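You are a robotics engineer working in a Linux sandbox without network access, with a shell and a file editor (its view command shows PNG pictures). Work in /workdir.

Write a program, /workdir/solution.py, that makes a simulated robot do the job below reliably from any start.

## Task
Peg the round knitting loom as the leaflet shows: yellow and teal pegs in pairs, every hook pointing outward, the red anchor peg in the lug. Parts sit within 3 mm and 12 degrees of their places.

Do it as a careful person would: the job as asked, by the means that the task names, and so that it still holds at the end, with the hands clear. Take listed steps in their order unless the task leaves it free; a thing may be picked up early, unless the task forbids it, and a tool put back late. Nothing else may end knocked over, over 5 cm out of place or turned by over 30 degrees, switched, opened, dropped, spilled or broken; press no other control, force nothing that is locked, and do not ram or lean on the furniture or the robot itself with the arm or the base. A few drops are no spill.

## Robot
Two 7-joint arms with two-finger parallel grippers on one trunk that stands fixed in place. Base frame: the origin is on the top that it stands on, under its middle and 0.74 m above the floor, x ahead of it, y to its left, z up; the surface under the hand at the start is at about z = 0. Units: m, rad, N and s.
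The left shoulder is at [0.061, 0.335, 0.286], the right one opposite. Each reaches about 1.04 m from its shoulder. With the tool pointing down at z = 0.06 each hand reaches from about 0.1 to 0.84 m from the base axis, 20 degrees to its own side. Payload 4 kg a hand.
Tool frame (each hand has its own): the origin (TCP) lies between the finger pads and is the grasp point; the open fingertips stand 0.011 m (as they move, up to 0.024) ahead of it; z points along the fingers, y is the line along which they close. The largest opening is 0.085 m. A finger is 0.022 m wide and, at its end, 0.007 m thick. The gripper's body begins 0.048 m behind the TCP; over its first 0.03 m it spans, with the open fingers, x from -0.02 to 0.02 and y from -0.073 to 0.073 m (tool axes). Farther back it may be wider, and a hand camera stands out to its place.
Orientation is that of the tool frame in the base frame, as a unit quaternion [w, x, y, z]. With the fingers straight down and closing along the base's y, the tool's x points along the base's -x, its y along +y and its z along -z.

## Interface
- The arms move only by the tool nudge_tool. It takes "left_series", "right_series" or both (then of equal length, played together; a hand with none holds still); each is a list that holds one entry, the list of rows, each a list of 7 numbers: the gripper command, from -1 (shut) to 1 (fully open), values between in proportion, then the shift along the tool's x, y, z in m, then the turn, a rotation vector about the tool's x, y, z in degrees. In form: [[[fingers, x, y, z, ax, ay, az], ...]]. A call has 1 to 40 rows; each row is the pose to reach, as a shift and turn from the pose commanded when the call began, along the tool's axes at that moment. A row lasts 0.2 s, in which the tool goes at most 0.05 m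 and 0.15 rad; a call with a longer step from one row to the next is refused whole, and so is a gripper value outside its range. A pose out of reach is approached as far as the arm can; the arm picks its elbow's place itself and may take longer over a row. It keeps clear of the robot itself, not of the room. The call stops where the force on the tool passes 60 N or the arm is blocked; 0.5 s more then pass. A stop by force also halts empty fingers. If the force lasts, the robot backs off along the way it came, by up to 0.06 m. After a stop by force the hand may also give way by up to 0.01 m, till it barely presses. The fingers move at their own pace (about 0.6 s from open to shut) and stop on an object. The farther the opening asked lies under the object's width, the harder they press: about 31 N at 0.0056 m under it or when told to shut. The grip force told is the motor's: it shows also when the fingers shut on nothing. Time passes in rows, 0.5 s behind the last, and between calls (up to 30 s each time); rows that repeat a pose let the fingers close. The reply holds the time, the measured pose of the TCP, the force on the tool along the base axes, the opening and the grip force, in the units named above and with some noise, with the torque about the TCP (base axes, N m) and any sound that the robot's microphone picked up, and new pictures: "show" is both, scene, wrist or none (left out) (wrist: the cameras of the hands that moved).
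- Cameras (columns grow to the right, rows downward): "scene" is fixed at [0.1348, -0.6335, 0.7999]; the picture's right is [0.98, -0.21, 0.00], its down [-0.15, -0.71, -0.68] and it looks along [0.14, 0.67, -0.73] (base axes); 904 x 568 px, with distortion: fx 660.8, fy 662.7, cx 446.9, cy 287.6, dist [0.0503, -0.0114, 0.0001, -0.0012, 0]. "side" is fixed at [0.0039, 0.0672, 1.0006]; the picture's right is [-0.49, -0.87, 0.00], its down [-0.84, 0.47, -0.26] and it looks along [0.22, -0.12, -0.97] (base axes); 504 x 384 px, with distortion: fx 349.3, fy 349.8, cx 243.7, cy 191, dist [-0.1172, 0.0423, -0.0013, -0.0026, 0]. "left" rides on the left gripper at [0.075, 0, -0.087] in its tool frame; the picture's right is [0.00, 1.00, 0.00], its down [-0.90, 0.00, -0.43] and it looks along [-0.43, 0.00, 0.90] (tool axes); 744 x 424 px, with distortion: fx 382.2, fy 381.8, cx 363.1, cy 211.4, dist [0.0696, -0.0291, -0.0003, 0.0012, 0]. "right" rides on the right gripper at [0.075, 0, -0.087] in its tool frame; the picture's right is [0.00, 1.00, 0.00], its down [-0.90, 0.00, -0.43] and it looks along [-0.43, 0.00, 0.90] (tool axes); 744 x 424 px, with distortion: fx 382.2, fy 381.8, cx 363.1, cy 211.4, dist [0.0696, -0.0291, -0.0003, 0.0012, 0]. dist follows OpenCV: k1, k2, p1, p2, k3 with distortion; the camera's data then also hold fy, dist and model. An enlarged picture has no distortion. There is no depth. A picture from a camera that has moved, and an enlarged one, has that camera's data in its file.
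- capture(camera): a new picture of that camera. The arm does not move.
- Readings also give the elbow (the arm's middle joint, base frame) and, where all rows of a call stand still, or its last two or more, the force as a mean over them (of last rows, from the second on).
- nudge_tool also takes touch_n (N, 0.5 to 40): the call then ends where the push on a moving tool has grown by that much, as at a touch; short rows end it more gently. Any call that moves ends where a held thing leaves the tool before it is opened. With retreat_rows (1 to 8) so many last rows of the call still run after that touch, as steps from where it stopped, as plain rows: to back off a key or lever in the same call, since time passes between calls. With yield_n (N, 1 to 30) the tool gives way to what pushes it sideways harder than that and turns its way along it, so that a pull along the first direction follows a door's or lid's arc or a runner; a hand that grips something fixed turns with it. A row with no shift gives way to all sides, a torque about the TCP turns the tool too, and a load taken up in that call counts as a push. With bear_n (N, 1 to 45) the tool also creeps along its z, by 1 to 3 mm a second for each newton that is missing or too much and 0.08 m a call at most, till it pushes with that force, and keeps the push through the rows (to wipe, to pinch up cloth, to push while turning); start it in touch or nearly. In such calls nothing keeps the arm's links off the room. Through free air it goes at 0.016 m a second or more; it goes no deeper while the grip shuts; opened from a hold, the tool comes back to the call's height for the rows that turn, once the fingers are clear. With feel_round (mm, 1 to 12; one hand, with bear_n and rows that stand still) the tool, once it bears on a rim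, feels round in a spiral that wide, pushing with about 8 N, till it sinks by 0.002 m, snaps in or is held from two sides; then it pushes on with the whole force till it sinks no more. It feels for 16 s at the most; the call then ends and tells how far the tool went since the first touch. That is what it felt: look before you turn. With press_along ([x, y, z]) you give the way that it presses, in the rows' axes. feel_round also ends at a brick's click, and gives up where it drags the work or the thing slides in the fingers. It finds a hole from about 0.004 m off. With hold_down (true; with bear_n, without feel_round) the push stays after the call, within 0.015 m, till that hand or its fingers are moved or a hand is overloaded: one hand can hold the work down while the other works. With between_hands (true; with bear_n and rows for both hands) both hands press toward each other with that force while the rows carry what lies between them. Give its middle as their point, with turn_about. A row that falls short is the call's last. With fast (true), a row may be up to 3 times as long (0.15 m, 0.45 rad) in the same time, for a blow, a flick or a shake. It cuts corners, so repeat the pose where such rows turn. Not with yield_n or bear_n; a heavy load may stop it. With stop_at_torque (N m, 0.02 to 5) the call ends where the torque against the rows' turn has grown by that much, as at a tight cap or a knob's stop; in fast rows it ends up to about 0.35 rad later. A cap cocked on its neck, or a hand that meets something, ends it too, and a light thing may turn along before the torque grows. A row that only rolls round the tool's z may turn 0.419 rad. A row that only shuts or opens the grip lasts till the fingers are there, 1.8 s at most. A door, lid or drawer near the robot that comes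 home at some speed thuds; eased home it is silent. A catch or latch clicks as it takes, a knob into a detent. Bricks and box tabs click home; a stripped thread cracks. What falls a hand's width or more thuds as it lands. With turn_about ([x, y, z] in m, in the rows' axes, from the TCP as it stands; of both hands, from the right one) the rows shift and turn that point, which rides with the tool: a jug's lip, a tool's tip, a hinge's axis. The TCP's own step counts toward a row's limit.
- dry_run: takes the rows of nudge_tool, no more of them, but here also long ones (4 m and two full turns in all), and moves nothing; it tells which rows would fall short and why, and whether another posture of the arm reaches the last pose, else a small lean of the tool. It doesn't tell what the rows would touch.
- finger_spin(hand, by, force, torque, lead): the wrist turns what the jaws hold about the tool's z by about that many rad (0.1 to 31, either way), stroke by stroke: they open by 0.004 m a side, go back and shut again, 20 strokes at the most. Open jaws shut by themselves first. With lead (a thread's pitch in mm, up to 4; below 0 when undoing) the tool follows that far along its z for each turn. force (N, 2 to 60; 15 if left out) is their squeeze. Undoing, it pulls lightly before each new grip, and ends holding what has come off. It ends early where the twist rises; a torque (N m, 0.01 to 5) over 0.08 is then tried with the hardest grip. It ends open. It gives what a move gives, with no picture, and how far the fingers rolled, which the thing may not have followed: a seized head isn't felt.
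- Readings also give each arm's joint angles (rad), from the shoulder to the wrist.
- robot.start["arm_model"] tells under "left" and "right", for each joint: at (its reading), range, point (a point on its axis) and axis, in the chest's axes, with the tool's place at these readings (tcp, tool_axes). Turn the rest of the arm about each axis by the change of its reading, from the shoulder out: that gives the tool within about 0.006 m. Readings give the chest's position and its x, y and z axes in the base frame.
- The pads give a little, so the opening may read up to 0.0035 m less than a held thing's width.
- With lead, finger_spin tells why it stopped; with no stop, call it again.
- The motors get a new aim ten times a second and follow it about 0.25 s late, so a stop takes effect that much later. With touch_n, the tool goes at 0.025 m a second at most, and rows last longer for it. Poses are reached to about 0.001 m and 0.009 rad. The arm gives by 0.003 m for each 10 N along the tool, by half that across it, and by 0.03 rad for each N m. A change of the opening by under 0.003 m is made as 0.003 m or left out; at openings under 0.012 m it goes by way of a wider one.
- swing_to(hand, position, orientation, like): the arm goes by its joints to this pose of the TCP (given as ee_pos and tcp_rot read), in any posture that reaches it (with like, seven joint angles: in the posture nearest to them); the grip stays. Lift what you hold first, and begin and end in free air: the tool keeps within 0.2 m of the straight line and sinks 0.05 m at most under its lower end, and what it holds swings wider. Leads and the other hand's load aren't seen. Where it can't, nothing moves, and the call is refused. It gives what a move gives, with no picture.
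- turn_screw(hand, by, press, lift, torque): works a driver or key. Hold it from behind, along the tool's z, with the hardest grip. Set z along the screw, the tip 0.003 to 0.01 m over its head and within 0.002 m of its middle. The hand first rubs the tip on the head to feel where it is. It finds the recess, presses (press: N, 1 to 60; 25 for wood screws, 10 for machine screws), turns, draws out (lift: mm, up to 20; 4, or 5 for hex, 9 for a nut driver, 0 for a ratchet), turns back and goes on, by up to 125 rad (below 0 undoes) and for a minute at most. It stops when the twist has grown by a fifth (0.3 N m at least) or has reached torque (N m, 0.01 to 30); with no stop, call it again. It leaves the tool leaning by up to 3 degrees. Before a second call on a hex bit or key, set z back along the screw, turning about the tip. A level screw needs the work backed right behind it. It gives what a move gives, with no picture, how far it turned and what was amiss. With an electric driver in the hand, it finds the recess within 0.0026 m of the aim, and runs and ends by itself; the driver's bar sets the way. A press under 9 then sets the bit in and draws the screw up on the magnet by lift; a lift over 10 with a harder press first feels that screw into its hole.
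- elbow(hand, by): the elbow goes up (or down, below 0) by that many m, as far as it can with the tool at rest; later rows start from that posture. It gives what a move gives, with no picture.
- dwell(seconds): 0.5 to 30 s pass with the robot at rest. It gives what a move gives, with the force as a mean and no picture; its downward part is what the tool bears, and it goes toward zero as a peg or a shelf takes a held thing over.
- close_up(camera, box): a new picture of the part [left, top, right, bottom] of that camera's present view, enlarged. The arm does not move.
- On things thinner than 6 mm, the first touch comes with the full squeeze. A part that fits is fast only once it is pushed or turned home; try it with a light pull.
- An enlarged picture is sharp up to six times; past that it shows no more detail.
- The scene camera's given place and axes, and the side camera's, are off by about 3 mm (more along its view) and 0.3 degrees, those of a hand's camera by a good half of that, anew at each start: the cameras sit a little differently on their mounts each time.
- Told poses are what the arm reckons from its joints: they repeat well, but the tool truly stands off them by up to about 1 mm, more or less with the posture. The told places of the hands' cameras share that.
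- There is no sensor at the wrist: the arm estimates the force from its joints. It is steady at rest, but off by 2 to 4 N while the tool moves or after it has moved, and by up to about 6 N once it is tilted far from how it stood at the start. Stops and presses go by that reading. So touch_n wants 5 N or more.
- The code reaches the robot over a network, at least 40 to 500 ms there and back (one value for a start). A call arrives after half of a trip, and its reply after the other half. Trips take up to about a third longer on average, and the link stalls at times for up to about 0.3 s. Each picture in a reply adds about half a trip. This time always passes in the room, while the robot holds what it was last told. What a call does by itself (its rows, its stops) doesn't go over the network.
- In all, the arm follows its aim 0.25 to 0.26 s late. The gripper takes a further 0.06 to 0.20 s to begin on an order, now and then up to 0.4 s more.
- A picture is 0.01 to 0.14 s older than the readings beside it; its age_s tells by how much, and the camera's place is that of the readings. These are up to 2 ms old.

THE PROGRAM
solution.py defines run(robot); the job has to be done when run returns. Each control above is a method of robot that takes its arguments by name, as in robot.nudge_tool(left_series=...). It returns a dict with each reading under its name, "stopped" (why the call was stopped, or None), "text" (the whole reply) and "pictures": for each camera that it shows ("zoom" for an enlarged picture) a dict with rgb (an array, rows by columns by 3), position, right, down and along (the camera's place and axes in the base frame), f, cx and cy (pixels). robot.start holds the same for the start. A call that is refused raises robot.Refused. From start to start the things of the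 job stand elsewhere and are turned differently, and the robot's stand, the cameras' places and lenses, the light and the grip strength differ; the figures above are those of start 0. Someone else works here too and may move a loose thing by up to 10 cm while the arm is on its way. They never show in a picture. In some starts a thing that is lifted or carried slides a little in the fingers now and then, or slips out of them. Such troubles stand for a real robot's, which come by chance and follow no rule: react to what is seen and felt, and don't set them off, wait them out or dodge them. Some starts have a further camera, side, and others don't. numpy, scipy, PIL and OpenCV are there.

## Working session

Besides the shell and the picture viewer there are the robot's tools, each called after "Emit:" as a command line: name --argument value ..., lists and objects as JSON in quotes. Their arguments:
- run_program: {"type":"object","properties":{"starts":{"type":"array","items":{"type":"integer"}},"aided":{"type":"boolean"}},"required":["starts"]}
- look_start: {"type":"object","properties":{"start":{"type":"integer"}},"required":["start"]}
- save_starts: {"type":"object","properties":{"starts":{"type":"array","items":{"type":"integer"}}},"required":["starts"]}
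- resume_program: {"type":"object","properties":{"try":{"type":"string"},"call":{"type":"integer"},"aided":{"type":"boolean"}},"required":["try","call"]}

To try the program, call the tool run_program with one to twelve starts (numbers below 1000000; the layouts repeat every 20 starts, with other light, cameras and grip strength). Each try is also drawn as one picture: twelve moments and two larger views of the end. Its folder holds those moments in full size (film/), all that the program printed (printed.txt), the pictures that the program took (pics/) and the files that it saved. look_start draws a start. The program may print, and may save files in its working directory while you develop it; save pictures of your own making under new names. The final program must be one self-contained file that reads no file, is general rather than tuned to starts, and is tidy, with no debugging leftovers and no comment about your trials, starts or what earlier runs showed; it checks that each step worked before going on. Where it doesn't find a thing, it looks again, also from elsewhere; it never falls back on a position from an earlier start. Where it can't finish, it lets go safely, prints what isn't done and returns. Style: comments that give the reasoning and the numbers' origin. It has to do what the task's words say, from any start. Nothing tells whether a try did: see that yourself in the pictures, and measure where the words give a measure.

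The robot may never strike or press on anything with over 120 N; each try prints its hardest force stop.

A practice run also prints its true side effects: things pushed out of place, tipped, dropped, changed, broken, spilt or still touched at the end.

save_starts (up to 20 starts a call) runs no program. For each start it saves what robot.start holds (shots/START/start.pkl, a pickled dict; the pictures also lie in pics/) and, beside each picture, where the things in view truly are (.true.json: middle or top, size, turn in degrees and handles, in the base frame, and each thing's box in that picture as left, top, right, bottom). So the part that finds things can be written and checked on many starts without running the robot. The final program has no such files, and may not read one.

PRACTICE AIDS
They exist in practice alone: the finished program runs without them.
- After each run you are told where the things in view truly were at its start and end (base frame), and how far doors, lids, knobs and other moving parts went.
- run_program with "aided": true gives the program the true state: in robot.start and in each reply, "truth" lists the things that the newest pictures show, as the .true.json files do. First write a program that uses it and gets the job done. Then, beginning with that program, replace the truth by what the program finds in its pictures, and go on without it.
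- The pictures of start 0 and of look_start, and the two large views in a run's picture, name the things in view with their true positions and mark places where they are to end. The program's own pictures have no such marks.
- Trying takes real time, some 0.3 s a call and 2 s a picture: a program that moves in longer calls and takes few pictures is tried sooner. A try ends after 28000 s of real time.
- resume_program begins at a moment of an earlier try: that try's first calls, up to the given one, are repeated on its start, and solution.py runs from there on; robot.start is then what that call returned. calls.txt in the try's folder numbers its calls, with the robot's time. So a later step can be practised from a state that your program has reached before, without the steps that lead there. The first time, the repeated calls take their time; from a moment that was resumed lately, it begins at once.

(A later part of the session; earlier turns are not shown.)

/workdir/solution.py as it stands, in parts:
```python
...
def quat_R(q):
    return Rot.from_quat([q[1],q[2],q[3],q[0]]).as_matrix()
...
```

View /workdir/pics/a.png

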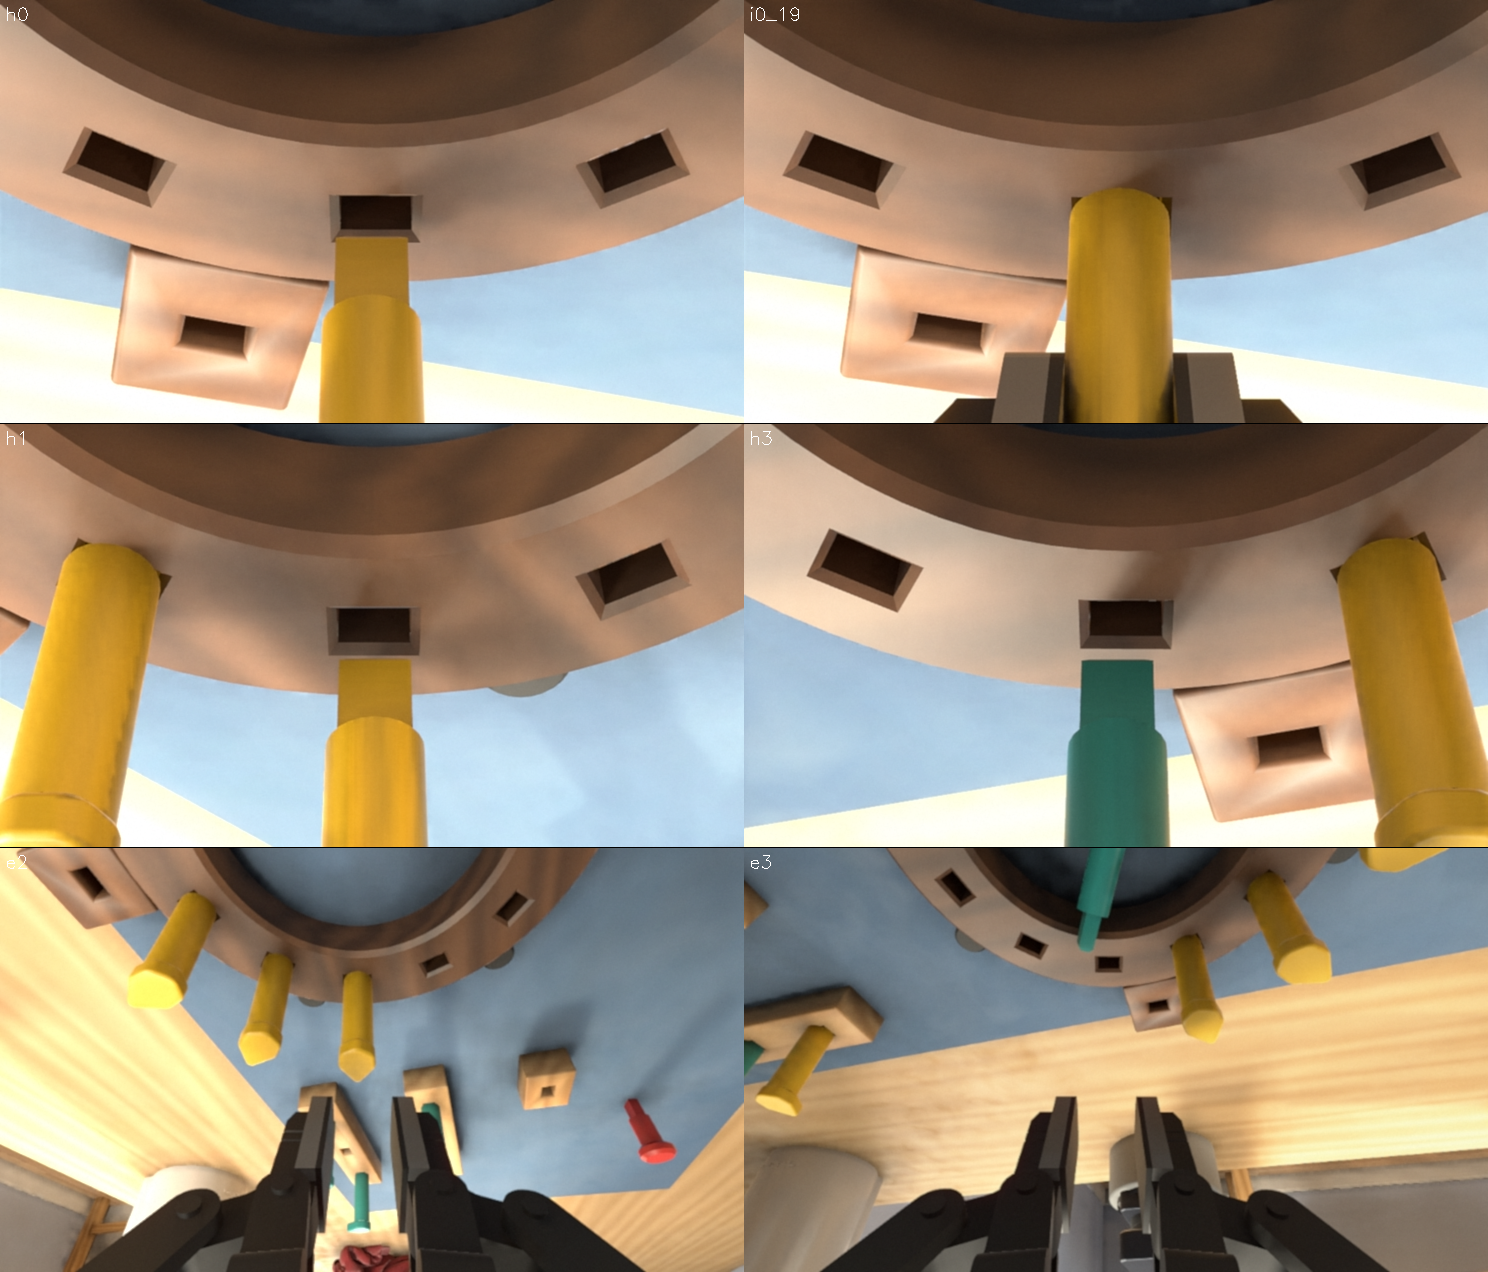

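```bash
cd /workdir; df -h . | tail -1; python3 - <<'EOF'
exec(open('dev/fit.py').read())
for i in range(0,20,3):
    s=pickle.load(open(f'shots/{i}/start.pkl','rb'))
    for n in ('left','right'):
        p=s['pictures'][n]; R=quat_R(s[n+'_tcp_rot'])
        print(i,n,(R.T@(p['position']-s[n+'_ee_pos']))*1e3,np.degrees(np.arctan2(*(R.T@p['along'])[[0,2]])).round(2),(R.T@p['right']),p['f'],p['cx'],p['cy'],p['rgb'].shape)
EOF
cat > dev/motion.py <<'EOF'
import numpy as np, cv2, pickle, time
from scipy.spatial.transform import Rotation
from scipy.optimize import linear_sum_assignment
MM=1e-3
UP=np.array([0,0,1.])
def rot(v): return Rotation.from_rotvec(v).as_matrix()
def rz(d): return rot([0,0,np.radians(d)])
def ry(d): return rot([0,np.radians(d),0])
def log_rot(R): return Rotation.from_matrix(R).as_rotvec()
def pose(R,p):
    T=np.eye(4); T[:3,:3]=R; T[:3,3]=p; return T
def moved(T,d): return pose(T[:3,:3],T[:3,3]+d)
inv=np.linalg.inv
def down(az,lean): return rz(az)@ry(lean)@np.diag([1.,-1,-1])
MOUNT=pose(np.array([[0,-0.9026,-0.4305],[1,0,0],[0,-0.4305,0.9026]]),[0.075,0,-0.087])
def project(pic,P):
    P=np.atleast_2d(P)-pic['position']
    x=P@pic['right']/(P@pic['along']); y=P@pic['down']/(P@pic['along'])
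    if 'dist' in pic:
        k1,k2,p1,p2,k3=pic['dist']; r=x*x+y*y; g=1+k1*r+k2*r*r+k3*r**3
        x,y=x*g+2*p1*x*y+p2*(r+2*x*x), y*g+p1*(r+2*y*y)+2*p2*x*y
    return np.c_[pic['cx']+pic['f']*x,pic['cy']+pic.get('fy',pic['f'])*y]
class Hand:
    def __init__(s,robot,name):
        s.robot,s.name=robot,name; st=robot.start; s.last=st; s.aim=s.pose; s.opening=0.085
        m=st['arm_model'][name]; C=np.array(st['chest axes']).T; c=np.array(st['chest position'])
        s.q0=np.array(m['at']); s.range=np.array(m['range']); s.points=np.array(m['point'])@C.T+c
        s.axes=np.array(m['axis'])@C.T; s.axes/=np.linalg.norm(s.axes,axis=1)[:,None]
        s.tool0=pose(Rotation.from_matrix(C@np.array(m['tool_axes']).T).as_matrix(),C@m['tcp']+c)
    def read(s,k): return np.array(s.last[s.name+'_'+k])
    @property
    def pose(s): return pose(Rotation.from_quat(s.read('tcp_rot'),scalar_first=True).as_matrix(),s.read('ee_pos'))
    def fk(s,q):
        Rs=rot(s.axes*(q-s.q0)[:,None]); R=np.eye(3); t=np.zeros(3); P=[];A=[]
        for Ri,p,a in zip(Rs,s.points,s.axes):
            P.append(R@p+t); A.append(R@a); t=t+R@(p-Ri@p); R=R@Ri
        return pose(R,t)@s.tool0,np.array(P),np.array(A)
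    def ik(s,T,q=None):
        fresh=q is None
        if fresh:
            w=T[:3,3]-0.31*T[:3,2]-s.points[0]
            q=np.array([np.arctan2(w[1],w[0])*s.axes[0,2],0.4,0,1.9,0,0.85,0])
            F=s.fk(q)[0]; x=F[:3,:3].T@T[:3,0]; q[6]=np.arctan2(x[1],x[0])*np.sign(s.fk(q)[2][6]@F[:3,2])
        for it in range(30):
            F,P,A=s.fk(q)
            e=np.r_[T[:3,3]-F[:3,3],0.3*log_rot(T[:3,:3]@F[:3,:3].T)]
            if np.linalg.norm(e)<1e-3:
                if fresh: q=(q+np.pi)%(2*np.pi)-np.pi
                return q
            J=np.vstack([np.cross(A,F[:3,3]-P).T,0.3*A.T]); J[:,2]=0
            d=J.T@np.linalg.solve(J@J.T+1e-4*np.eye(6),e); q=q+d*min(1,0.5/np.abs(d).max())
        return None
    def margin(s,path):
        q=None; m=9
        for T in path:
            q=s.ik(T,q)
            if q is None: return -1
            m=min(m,(np.minimum(q-s.range[:,0],s.range[:,1]-q)*[1,1,1,2,1,1,1]).min())
        return m
    def after(s,reply,T):
        s.last=reply; off=inv(T)@s.pose
        short=np.linalg.norm(off[:3,3])>0.02 or np.linalg.norm(log_rot(off[:3,:3]))>0.03
        s.aim=s.pose if reply['stopped'] or short else T
        if reply['stopped'] or short: print('!!',s.name,reply['stopped'],np.round(off[:3,3]*1e3,1),reply['text'])
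        return not(reply['stopped'] or short)
    def swing(s,T):
        q=s.ik(T)
        return s.after(s.robot.swing_to(hand=s.name,position=T[:3,3].tolist(),orientation=Rotation.from_matrix(T[:3,:3]).as_quat(scalar_first=True).tolist(),like=q.tolist()),T)
    def move(s,*path,opening=None,step=0.03,hold=1,**kw):
        if opening is not None: s.opening=opening
        g=float(np.clip(s.opening/0.0425-1,-1,1)); poses=[]; A=s.aim
        for B in path:
            d=B[:3,3]-A[:3,3]; w=log_rot(B[:3,:3]@A[:3,:3].T)
            n=int(max(1,np.ceil(np.linalg.norm(d)/step),np.ceil(np.linalg.norm(w)/0.14)))
            poses+=[pose(rot(w*k/n)@A[:3,:3],A[:3,3]+d*k/n) for k in range(1,n+1)]; A=B
        poses+=[A]*hold
        for i in range(0,len(poses),20):
            part=poses[i:i+20]; rel=[inv(s.aim)@T for T in part]
            rows=[[g,*T[:3,3].tolist(),*np.degrees(log_rot(T[:3,:3])).tolist()] for T in rel]
            if not s.after(s.robot.nudge_tool(**{s.name+'_series':[rows]},**kw),part[-1]): return False
        return True
    def look(s,point=None,zoom=1,tag=''):
        if point is None: r=s.robot.capture(camera=s.name); pic=r['pictures'][s.name]
        else:
            C=s.pose@MOUNT; p0=s.robot.start['pictures'][s.name]
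            u,v=project(dict(p0,position=C[:3,3],right=C[:3,0],down=C[:3,1],along=C[:3,2]),point)[0]
            H,W=p0['rgb'].shape[:2]; w,h=W/zoom/2,H/zoom/2; u=np.clip(u,w,W-w); v=np.clip(v,h,H-h)
            r=s.robot.close_up(camera=s.name,box=[float(x) for x in (u-w,v-h,u+w,v+h)]); pic=r['pictures']['zoom']
        if r.get('truth'): TRUTH[:]=r['truth']
        LOG.append(dict(tag=tag,hand=s.name,pic=dict(pic,rgb=cv2.imencode('.png',pic['rgb'])[1]),pose=s.pose,truth=r.get('truth'),width=s.read('grip_width'),clock=s.read('clock') if 0 else s.last['clock']))
        return pic
LOG=[];TRUTH=[]
EOF
cat dev/motion.py > solution.py; cat >> solution.py <<'EOF'
def carry_path(A,B,z):
    w=log_rot(B[:3,:3]@A[:3,:3].T); a=np.r_[A[:2,3],z]; b=np.r_[B[:2,3],z]
    return [pose(rot(w*t)@A[:3,:3],a+(b-a)*t) for t in np.linspace(0,1,5)]
def run(robot):
    try: job(robot)
    finally: pickle.dump(LOG,open('log.pkl','wb'))
def job(robot):
    H={n:Hand(robot,n) for n in ('left','right')}; side={'left':1,'right':-1}
    park={n:pose(down(0,0),[0.36,0.42*side[n],0.28]) for n in H}
    truth=robot.start['truth']
    ring=np.array([t for t in truth if t['name']=='loom ring'][0]['centre'])+[0.014,0,0]; ring[2]=0.031
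    for n in H: H[n].swing(park[n])
    def view(t,az,el,d):
        R=down(az,el-25.5); return pose(R,t-R@MOUNT[:3,2]*d-R@MOUNT[:3,3])
    for n,h in H.items():
        for k,(x,y) in enumerate([(0.17,0.22),(0.37,0.22)]):
            T=pose(down(0,-10),[x+0.1,y*side[n],0.31]); h.move(T); h.look(tag='survey')
        for az in (-60,60):
            T=view(ring,az*side[n],15,0.24); h.swing(T); h.look(ring,1.3,tag='ring')
        h.swing(park[n])
    cols={(0,-175):'T',(0,-220):'Y',(0,-265):'Y',(-70,-175):'T',(-70,-220):'Y',(-70,-265):'T',(0,175):'T',(0,220):'T',(0,265):'Y',(-70,175):'Y',(-70,220):'T',(-70,265):'Y'}
    cur=None
    def use(n):
        nonlocal cur
        if cur and cur!=n: H[cur].swing(park[cur])
        cur=n
    def place(h,G,P,tag,length):
        h.swing(moved(G,UP*0.09)); h.move(moved(G,UP*0.035),opening=0.032)
        h.look(G[:3,3]-UP*0.02,2.2,tag='pick '+tag)
        h.move(G,step=0.012); h.move(G,opening=0)
        w=h.read('grip_width')
        path=carry_path(G,P,0.15)
        ok=h.move(moved(G,UP*0.02),step=0.007,hold=0) and h.move(*path,hold=0) and h.move(moved(P,UP*0.021))
        h.look(P[:3,3]-UP*(length-0.025),2.2,tag='held '+tag)
        near=min([t for t in TRUTH if 'peg' in t['name']],key=lambda t:np.linalg.norm(np.array(t['centre'])-h.pose[:3,3]+UP*length/2))
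        print(tag,h.name,'w',w,h.read('grip_width'),'ok',ok,'rel',np.round((np.array(near['centre'])-h.pose[:3,3]+UP*length/2)*1e3,1),near['yaw'],near['tilt'],'q',h.read('joint angles'))
        if not ok: h.move(moved(h.aim,UP*0.03),opening=0.085); h.look(tag='lost'); print(TRUTH); return
        h.move(moved(P,UP*0.008),step=0.002,hold=2); e=(h.pose-h.aim)[:3,3]
        if e[2]<0.003:
            h.move(moved(P,-UP*0.003),step=0.003,hold=2); e2=(h.pose-P)[:3,3]; print('    in',np.round(e*1e3,1),np.round(e2*1e3,1),h.read('contact_force'))
        else:
            print('    blocked',np.round(e*1e3,1)); h.move(moved(P,UP*0.014)); h.look(P[:3,3]-UP*(length-0.025),2.2,tag='blocked '+tag)
        h.move(moved(h.aim,UP*0.003),opening=0.02 if length>0.05 else 0.027,hold=2); h.move(moved(P,UP*0.035),step=0.012)
        h.look(P[:3,3]-UP*0.025,2.2,tag='done '+tag); h.move(moved(P,UP*0.09),hold=0)
    for col in 'YT':
        pegs=[np.r_[ring[:2]+np.array(k)*MM,0.071] for k,c in cols.items() if c==col]
        socks=[195+30*k for k in range(12) if 'YT'[k//2%2]==col]
        t0=time.process_time(); best={}
        for i,p in enumerate(pegs):
            n='left' if p[1]>ring[1] else 'right'
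            for j,a in enumerate(socks):
                for lean in (25,):
                    G=pose(down(0,lean),p); P=pose(down(a-180,lean),ring+rz(a)@[0.065,0,0.044])
                    m=H[n].margin([G]+carry_path(G,P,0.15)+[P])
                    best[i,j]=(m,n,G,P)
        M=np.array([[best[i,j][0] for j in range(6)] for i in range(6)])
        I,J=linear_sum_assignment(np.exp(-M*8)); print(np.round(M[I,J],2),time.process_time()-t0)
        for i,j in sorted(zip(I,J),key=lambda ij:best[ij][1]!=cur):
            m,n,G,P=best[i,j]; use(n); place(H[n],G,P,col+str(socks[j]%360),0.058)
    a=[t for t in truth if t['name']=='anchor peg']
    if a:
        a=a[0]; p=np.r_[a['centre'][:2],0.051]; n='left' if p[1]>0 else 'right'; use(n); h=H[n]
        for az in (-40,40):
            h.swing(view(p-UP*0.02,az,35,0.26)); h.look(p-UP*0.02,3,tag='anchor')
        b=[t for t in TRUTH if t['name']=='anchor peg']; print('anchor',a,b)
        if b: a=b[0]; p=np.r_[a['centre'][:2],0.051]
        az=(a['yaw']+180)%180-90
        G=pose(down(az,15),p); P=pose(down(0,15),ring+[-0.0935,0,0.028]); place(h,G,P,'R',0.042)
        h.swing(park[n])
EOF
```

```text
/dev/vda        252G  1.6G   80G   2% /
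0 left [ 75.199   0.525 -87.399] -25.5 [0.001 1.    0.001] 382.2 363.1 211.4 (424, 744, 3)
0 right [ 74.773   0.923 -86.949] -25.54 [0.001 1.    0.001] 382.2 363.1 211.4 (424, 744, 3)
3 left [ 75.076  -0.5   -87.85 ] -25.6 [-0.001  1.     0.001] 382.2 363.1 211.4 (424, 744, 3)
3 right [ 75.626  -0.6   -87.251] -25.51 [0.    1.    0.001] 382.2 363.1 211.4 (424, 744, 3)
6 left [ 74.9  -0.1 -87.8] -25.59 [ 0.001  1.    -0.001] 382.2 363.1 211.4 (424, 744, 3)
6 right [ 74.4  -0.6 -87.2] -25.57 [ 0.001  1.    -0.002] 382.2 363.1 211.4 (424, 744, 3)
9 left [ 75.399   0.451 -87.6  ] -25.54 [-0.  1.  0.] 382.2 363.1 211.4 (424, 744, 3)
9 right [ 74.826   0.974 -87.248] -25.49 [-0.001  1.     0.   ] 382.2 363.1 211.4 (424, 744, 3)
12 left [ 75.501   0.425 -87.799] -25.41 [0.001 1.    0.001] 382.2 363.1 211.4 (424, 744, 3)
12 right [ 74.5   1.1 -87.3] -25.46 [-0.001  1.    -0.   ] 382.2 363.1 211.4 (424, 744, 3)
15 left [ 75.025  -0.2   -87.65 ] -25.37 [0.001 1.    0.   ] 382.2 363.1 211.4 (424, 744, 3)
15 right [ 75.425  -0.575 -87.45 ] -25.4 [ 0.002  1.    -0.001] 382.2 363.1 211.4 (424, 744, 3)
18 left [ 74.699   0.449 -87.6  ] -25.59 [-0.     1.     0.001] 382.2 363.1 211.4 (424, 744, 3)
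18 right [ 74.4  -0.4 -87.3] -25.63 [0.002 1.    0.001] 382.2 363.1 211.4 (424, 744, 3)
```

Emit:
run_program --starts '[1,6]' --aided true

```text
start 1: the program ran to its end; ended at 387 s after 229 calls; force stops 0; side effects: none; picture: runs/006_start1/film.png
truly, at the start (base frame, m): loom peg middle [0.24, -0.35, 0.042], turned -90.0 degrees; loom peg middle [0.24, 0.045, 0.042], turned -90.0 degrees; loom peg middle [0.31, 0.045, 0.042], turned -90.0 degrees; loom peg middle [0.31, -0.305, 0.042], turned -90.0 degrees; loom peg middle [0.31, 0.135, 0.042], turned -90.0 degrees; loom peg middle [0.31, -0.35, 0.042], turned -90.0 degrees; loom peg middle [0.24, 0.09, 0.042], turned -90.0 degrees; loom peg middle [0.24, -0.305, 0.042], turned -90.0 degrees; loom peg middle [0.31, -0.395, 0.042], turned -90.0 degrees; loom peg middle [0.24, 0.135, 0.042], turned -90.0 degrees; loom peg middle [0.24, -0.395, 0.042], turned -90.0 degrees; loom peg middle [0.31, 0.09, 0.042], turned -90.0 degrees; anchor peg middle [0.41, -0.321, 0.03], turned 7.0 degrees; knitting loom leaflet middle [0.635, -0.13, 0.133], turned -90.0 degrees; loom project board middle [0.357, -0.13, 0.014], turned -90.0 degrees; loom ring middle [0.298, -0.13, 0.02], turned -90.0 degrees
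truly, at the end (base frame, m): loom peg middle [0.376, -0.147, 0.046], turned 75.0 degrees; loom peg middle [0.265, -0.177, 0.046], turned -45.0 degrees; loom peg middle [0.295, -0.194, 0.046], turned -15.0 degrees; loom peg middle [0.248, -0.113, 0.046], turned -105.0 degrees; loom peg middle [0.295, -0.066, 0.046], turned -163.0 degrees; loom peg middle [0.248, -0.147, 0.046], turned -73.0 degrees; loom peg middle [0.359, -0.083, 0.046], turned 135.0 degrees; loom peg middle [0.329, -0.194, 0.046], turned 15.0 degrees; loom peg middle [0.359, -0.177, 0.046], turned 45.0 degrees; loom peg middle [0.33, -0.066, 0.046], turned 165.0 degrees; loom peg middle [0.265, -0.083, 0.046], turned -135.0 degrees; loom peg middle [0.376, -0.113, 0.046], turned 105.0 degrees; anchor peg middle [0.236, -0.131, 0.038], turned 92.0 degrees; loom ring middle [0.298, -0.13, 0.02], turned -90.0 degrees; loom project board middle [0.357, -0.13, 0.014], turned -90.0 degrees; knitting loom leaflet middle [0.635, -0.13, 0.133], turned -90.0 degrees
] 0.11201476999999993
Y195 right w 0.0128 0.0128 ok True rel [-0.5 -0.9 -0.1] -72.0 4 q [ 0.456  0.557 -0.194  2.047 -0.072  0.949 -0.326]
    in [-1.4  0.   0. ] [-0.5  0.3  0.4] [-3.6  0.1 11.9]
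Y315 right w 0.0128 0.0128 ok True rel [ 1.6 -1.9  0.4] 45.0 0 q [ 0.525  0.518 -0.461  2.234  1.004  0.805  0.567]
    in [-0.3  0.1 -0.1] [-0.2  0.3  0.1] [-0.1  2.7  7.8]
Y345 right w 0.0128 0.0128 ok True rel [ 1.8 -0.7 -0.5] 75.0 0 q [ 0.478  0.48  -0.487  2.334  1.328  0.635  0.771]
    in [-0.3  0.   0.4] [0.1 0.2 0.4] [1.3 0.  9.6]
Y105 left w 0.0128 0.0128 ok True rel [-0.4  2.3  0.7] -163.0 0 q [ 0.963  0.911 -0.262  1.26   0.267  1.436  0.045]
    in [ 0.  -0.6  0. ] [ 0.  -0.5 -0.4] [-2.3 -1.9  5.9]
Y225 left w 0.0128 0.0128 ok True rel [-1.8 -1.6  0.9] -45.0 0 q [ 0.983  0.742  0.063  1.597 -0.649  0.85  -1.272]
    in [0.3 0.3 0.2] [ 0.6  0.2 -0.2] [0.7 1.5 2.4]
Y75 left w 0.0128 0.0128 ok True rel [1.1 3.  0.2] 165.0 0 q [ 0.997  0.885 -0.288  1.33   0.482  1.36   0.41 ]
    in [-0.4 -0.5  0.5] [-0.2 -0.7  0.2] [-2.5 -2.8  7.4]
[0.82 0.49 0.53 0.8  0.61 0.63] 0.11479316000000006
T255 left w 0.0128 0.0128 ok True rel [-0.3 -1.2  0.3] -13.0 1 q [ 1.04   0.691  0.106  1.723 -0.789  0.576 -1.635]
    blocked [0.1 0.5 3.1]
T15 left w 0.0128 0.0128 ok True rel [2.9 0.2 0.4] 108.0 0 q [ 0.932  0.803 -0.442  1.574  0.923  1.025  1.047]
    blocked [-0.5 -0.3  3.5]
T45 left w 0.0128 0.0128 ok True rel [1.4 2.1 0.3] 135.0 1 q [ 0.979  0.848 -0.368  1.442  0.712  1.22   0.735]
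    in [-0.3 -0.7 -0.1] [-0.2 -0.5  0.3] [-0.8  0.7  8.1]
T165 right w 0.0128 0.0128 ok True rel [-1.7  0.5  0. ] -105.0 0 q [ 0.419  0.532 -0.136  2.101 -0.328  0.85  -0.552]
    in [ 0.3 -0.   0.3] [0.4 0.1 0.4] [0.7 0.5 8.8]
T285 right w 0.0128 0.0128 ok True rel [ 0.4 -2.1  0.1] 15.0 0 q [ 0.571  0.543 -0.361  2.133  0.689  0.911  0.379]
    in [-0.   0.1 -0.1] [ 0.1  0.2 -0. ] [ 1.4  1.8 10.8]
T135 right w 0.0128 0.0128 ok True rel [-1.6  1.8  0.2] -135.0 0 q [ 0.34   0.496 -0.175  2.192 -0.553  0.668 -0.81 ]
    in [ 0.2 -0.3  0.2] [0.4 0.2 0. ] [-0.6 -1.2 10.7]
anchor {'name': 'anchor peg', 'centre': [0.41, -0.321, 0.03], 'size': [0.019, 0.019, 0.042], 'yaw': 7.0, 'tilt': 0, 'foot_top_z': [0.009, 0.051]} [{'name': 'anchor peg', 'centre': [0.41, -0.321, 0.03], 'size': [0.019, 0.019, 0.042], 'yaw': 7.0, 'tilt': 0, 'foot_top_z': [0.009, 0.051]}]
R right w 0.0189 0.0189 ok True rel [-0.5  0.7  0.8] 68.0 3 q [ 0.398  0.482 -0.387  2.262 -0.005  0.616 -0.759]
    blocked [0.3 0.4 4.9]

start 6: the program ran to its end; ended at 423 s after 226 calls; force stops 0; side effects: none; picture: runs/006_start6/film.png
truly, at the start (base frame, m): loom peg middle [0.19, -0.15, 0.042], turned -90.0 degrees; loom peg middle [0.19, 0.245, 0.042], turned -90.0 degrees; loom peg middle [0.26, 0.245, 0.042], turned -90.0 degrees; loom peg middle [0.26, -0.105, 0.042], turned -90.0 degrees; loom peg middle [0.26, 0.335, 0.042], turned -90.0 degrees; loom peg middle [0.26, -0.15, 0.042], turned -90.0 degrees; loom peg middle [0.19, 0.29, 0.042], turned -90.0 degrees; loom peg middle [0.19, -0.105, 0.042], turned -90.0 degrees; loom peg middle [0.26, -0.195, 0.042], turned -90.0 degrees; loom peg middle [0.19, 0.335, 0.042], turned -90.0 degrees; loom peg middle [0.19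, -0.195, 0.042], turned -90.0 degrees; loom peg middle [0.26, 0.29, 0.042], turned -90.0 degrees; anchor peg middle [0.353, -0.077, 0.03], turned 84.0 degrees; knitting loom leaflet middle [0.585, 0.07, 0.133], turned -90.0 degrees; loom project board middle [0.307, 0.07, 0.014], turned -90.0 degrees; loom ring middle [0.248, 0.07, 0.02], turned -90.0 degrees
truly, at the end (base frame, m): loom peg middle [0.326, 0.053, 0.046], turned 75.0 degrees; loom peg middle [0.198, 0.053, 0.046], turned -75.0 degrees; loom peg middle [0.309, 0.117, 0.046], turned 135.0 degrees; loom peg middle [0.215, 0.117, 0.046], turned -135.0 degrees; loom peg middle [0.279, 0.134, 0.046], turned 168.0 degrees; loom peg middle [0.245, 0.134, 0.046], turned -165.0 degrees; loom peg middle [0.326, 0.087, 0.046], turned 105.0 degrees; loom peg middle [0.279, 0.006, 0.046], turned 15.0 degrees; loom peg middle [0.309, 0.023, 0.046], turned 45.0 degrees; loom peg middle [0.215, 0.023, 0.046], turned -45.0 degrees; loom peg middle [0.245, 0.006, 0.046], turned -15.0 degrees; loom peg middle [0.198, 0.087, 0.046], turned -105.0 degrees; anchor peg middle [0.17, 0.07, 0.038], turned 90.0 degrees; red jumper middle [0.133, -0.599, 0.028], its own corners (two of the hem, then the upper outer ends) [[0.142, -0.506, 0.005], [0.186, -0.711, 0.002], [0.123, -0.62, 0.001], [0.111, -0.607, 0.001]], the middle of its top edge [0.205, -0.624, 0.002], 15% lying open; loom ring middle [0.248, 0.07, 0.02], turned -90.0 degrees; loom project board middle [0.307, 0.07, 0.014], turned -90.0 degrees
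 -0.033  1.988 -0.855  0.407 -1.531]
    in [ 0.2 -1.  -0.1] [ 0.3 -0.7  0.1] [ 0.1 -5.5 10.7]
Y315 right w 0.0129 0.0129 ok True rel [ 1.4 -0.7  0.1] 45.0 0 q [ 0.974  0.728 -0.408  1.731  0.737  1.107  0.571]
    in [-0.5  0.1  0.3] [-0.4  0.1 -0.4] [-2.2 -0.8  5.1]
Y345 right w 0.0129 0.0129 ok True rel [ 2.5 -0.2  0.5] 75.0 0 q [ 0.955  0.684 -0.44   1.845  0.955  0.927  0.876]
    in [-0.7  0.5  2.8] [-0.9  0.1 -0.6] [-2.1 -2.5  6.3]
Y75 left w 0.0129 0.0129 ok True rel [ 0.6  2.  -0.1] 168.0 0 q [ 0.731  0.583 -0.44   2.07   0.618  0.997  0.22 ]
    in [-0.2 -0.6  0.2] [-0.2 -0.2  0.1] [-0.7  0.9 10.7]
Y195 left w 0.0129 0.0129 ok True rel [-1.9 -0.9 -0.4] -75.0 0 q [ 0.628  0.522 -0.148  2.119 -0.428  0.782 -0.681]
    in [ 0.4  0.  -0.3] [0.4 0.  0.4] [ 1.7  3.8 12. ]
Y225 left w 0.0129 0.0129 ok True rel [-1.3 -2.2  0.1] -45.0 0 q [ 0.534  0.489 -0.227  2.215 -0.644  0.565 -0.951]
    in [0.4 0.4 0.3] [0.6 0.3 0.2] [ 0.5  3.  10.2]
[0.92 0.7  0.38 0.68 0.63 0.2 ] 0.11235627999999998
T45 left w 0.0129 0.0129 ok True rel [1.6 1.3 0.2] 135.0 0 q [ 0.77   0.548 -0.445  2.155  0.859  0.887  0.489]
    in [ 0.  -0.7  0. ] [ 0.1 -0.6  0. ] [-2.  -2.1 10.8]
T165 left w 0.0129 0.0129 ok True rel [-2.1  0.4 -0.9] -105.0 0 q [ 0.637  0.567 -0.229  2.037 -0.147  0.922 -0.483]
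    in [0.5 0.6 0. ] [ 0.3 -0.1  0.5] [ 4.4  1.4 10.1]
T15 left w 0.0129 0.0129 ok True rel [ 2.8  0.4 -0.1] 105.0 0 q [ 0.724  0.515 -0.506  2.26   1.164  0.747  0.702]
    in [-0.6 -0.   0.4] [-0.5 -0.2  0.1] [-4.2  0.6 11.9]
T135 right w 0.0129 0.0129 ok True rel [-1.3  2.  -0.2] -135.0 0 q [ 0.93   0.621 -0.037  1.878 -0.675  0.682 -1.208]
    in [0.5 0.1 0.2] [ 0.5 -0.1  0.1] [-1.6 -1.4  9.3]
T285 right w 0.0129 0.0129 ok True rel [ 0.  -1.4 -0.1] 15.0 0 q [ 1.     0.754 -0.305  1.63   0.468  1.215  0.305]
    in [-0.2  0.4  0.1] [-0.1  0.7 -0. ] [-0.5  1.   7.5]
T255 right w 0.0129 0.0129 ok True rel [ 0.3 -2.2  0.1] -15.0 0 q [ 0.955  0.773 -0.284  1.581  0.253  1.264 -0.028]
    in [-0.1  0.6  0.3] [0.1 0.5 0. ] [0.6 0.7 7.4]
anchor {'name': 'anchor peg', 'centre': [0.353, -0.077, 0.03], 'size': [0.019, 0.019, 0.042], 'yaw': 84.0, 'tilt': 0, 'foot_top_z': [0.009, 0.051]} [{'name': 'anchor peg', 'centre': [0.353, -0.077, 0.03], 'size': [0.019, 0.019, 0.042], 'yaw': 84.0, 'tilt': 0, 'foot_top_z': [0.009, 0.051]}]
R right w 0.0183 0.0183 ok True rel [-0.3  0.   0.4] 90.0 1 q [ 1.033  0.635 -0.138  1.848 -0.225  0.778 -0.974]
    in [ 0.5 -0.7 -0.1] [ 0.6 -0.3 -0.4] [ 0.8 -3.3  8.1]
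```

```bash
cd /workdir; cat > dev/sheet.py <<'EOF'
import pickle,cv2,numpy as np,sys,re,glob
def load(run):
    L=pickle.load(open(glob.glob('runs/'+run+'*')[0]+'/log.pkl','rb'))
    for e in L:
        if 'pic' in e: e['pic']['rgb']=cv2.imdecode(e['pic']['rgb'],1)
    return L
def sheet(ims,cols=3,w=620,name='pics/a.jpg'):
    ims=[cv2.resize(i,(w,int(w*424/744)),interpolation=cv2.INTER_AREA) for i in ims]
    while len(ims)%cols: ims.append(ims[0]*0)
    cv2.imwrite(name,np.vstack([np.hstack(ims[i:i+cols]) for i in range(0,len(ims),cols)]),[1,92])
if __name__=='__main__':
    ims=[]
    for run in sys.argv[1].split(','):
        for i,e in enumerate(load(run)):
            if 'pic' in e and re.search(sys.argv[2],e['tag']+' #%d#'%i):
                im=e['pic']['rgb'][:,:,::-1].copy(); cv2.putText(im,f"{run} {i} {e['hand'][0]} {e['tag']}",(5,20),0,0.7,(0,0,255),2); ims.append(im)
    c=int(sys.argv[3]) if len(sys.argv)>3 else 3
    sheet(ims[:24],c,min(744,1800//c))
EOF
python3 dev/sheet.py 006_start1 'survey|anchor| R|Y195' 4
```

```text
(no output)
```

View /workdir/pics/a.jpg

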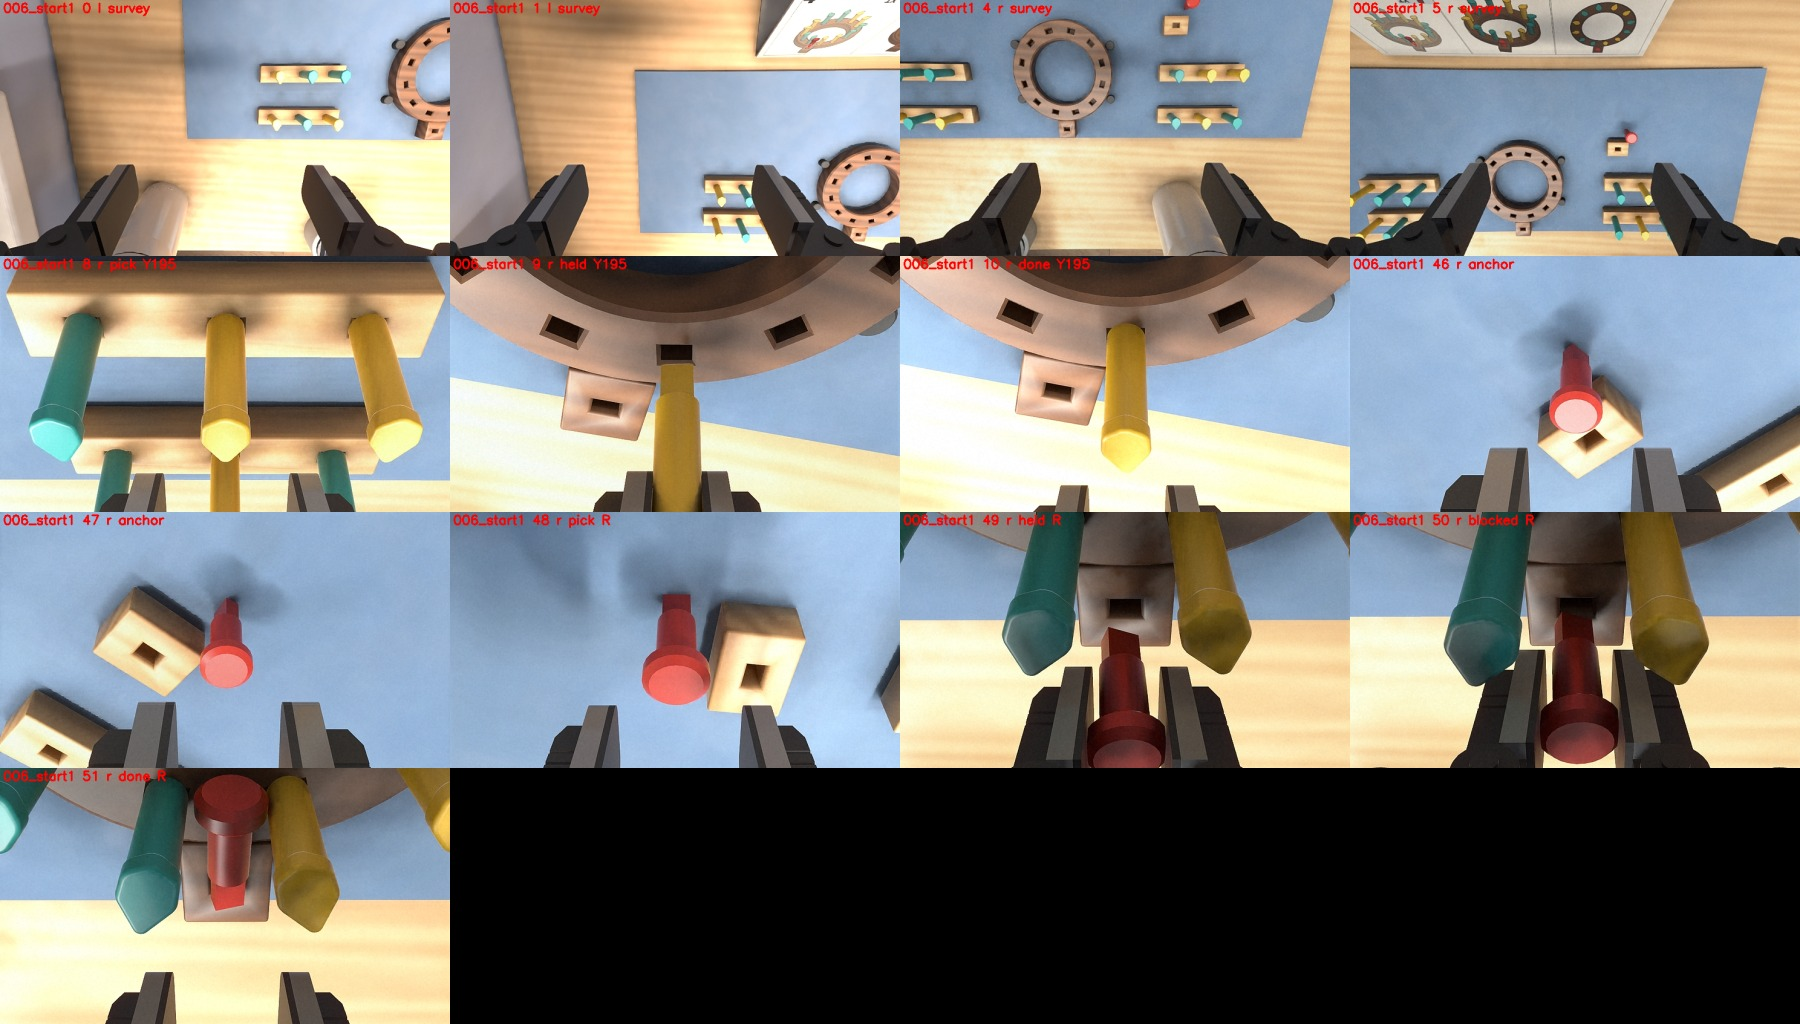

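```bash
cd /workdir; python3 - <<'EOF'
s=open('solution.py').read()
s=s.replace("LOG=[];TRUTH=[]","LOG=[];TRUTH=[]\ndef print(*a):\n    with open('notes.txt','a') as f: f.write(' '.join(map(str,a))+'\\n')")
old=s[s.index("        ok=h.move(moved(G,UP*0.02)"):s.index("        if not ok:")]
new='''        def rel(t):
            near=min([t for t in TRUTH if 'peg' in t['name']],key=lambda t:np.linalg.norm(np.array(t['centre'])-h.pose[:3,3]+UP*length/2))
            az=np.degrees(np.arctan2(h.aim[1,0],h.aim[0,0]))
            d=rz(-az)@(np.array(near['centre'])-h.pose[:3,3]+UP*length/2)*1e3+[2.4 if length>0.05 else 0,0,0]
            return '%s %s yaw %d tilt %d w %.1f'%(t,np.round(d,1),(near['yaw']-az+180)%180-90,near['tilt'],h.read('grip_width')*1e3)
        ok=h.move(moved(G,UP*0.02),step=0.007,hold=1)
        h.look(G[:3,3]-UP*0.01,2.2,tag='lift '+tag); r1=rel('lift')
        ok=ok and h.move(*path,hold=0) and h.move(moved(P,UP*0.021))
        h.look(P[:3,3]-UP*(length-0.025),2.2,tag='held '+tag)
        print(tag,h.name[0],ok,r1,'|',rel('held'))
'''
s=s.replace(old,new).replace("e[2]<0.003","e[2]<0.0045").replace("down(az,15)","down(az,0)").replace("down(0,15),ring","down(0,0),ring")
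s=s.replace("; print('    in',np.round(e*1e3,1),np.round(e2*1e3,1),h.read('contact_force'))","").replace("print(np.round(M[I,J],2),time.process_time()-t0)","pass")
s=s.replace("print('anchor',a,b)","print('anchor',a['centre'],a['yaw'],[(t['centre'],t['yaw']) for t in b])").replace("print(TRUTH)","print([t for t in TRUTH if t['tilt']>5])").replace(",reply['text'])",",reply['text'].split('clock')[0],reply['text'][-200:])")
open('solution.py','w').write(s)
EOF
```

```text
(no output)
```

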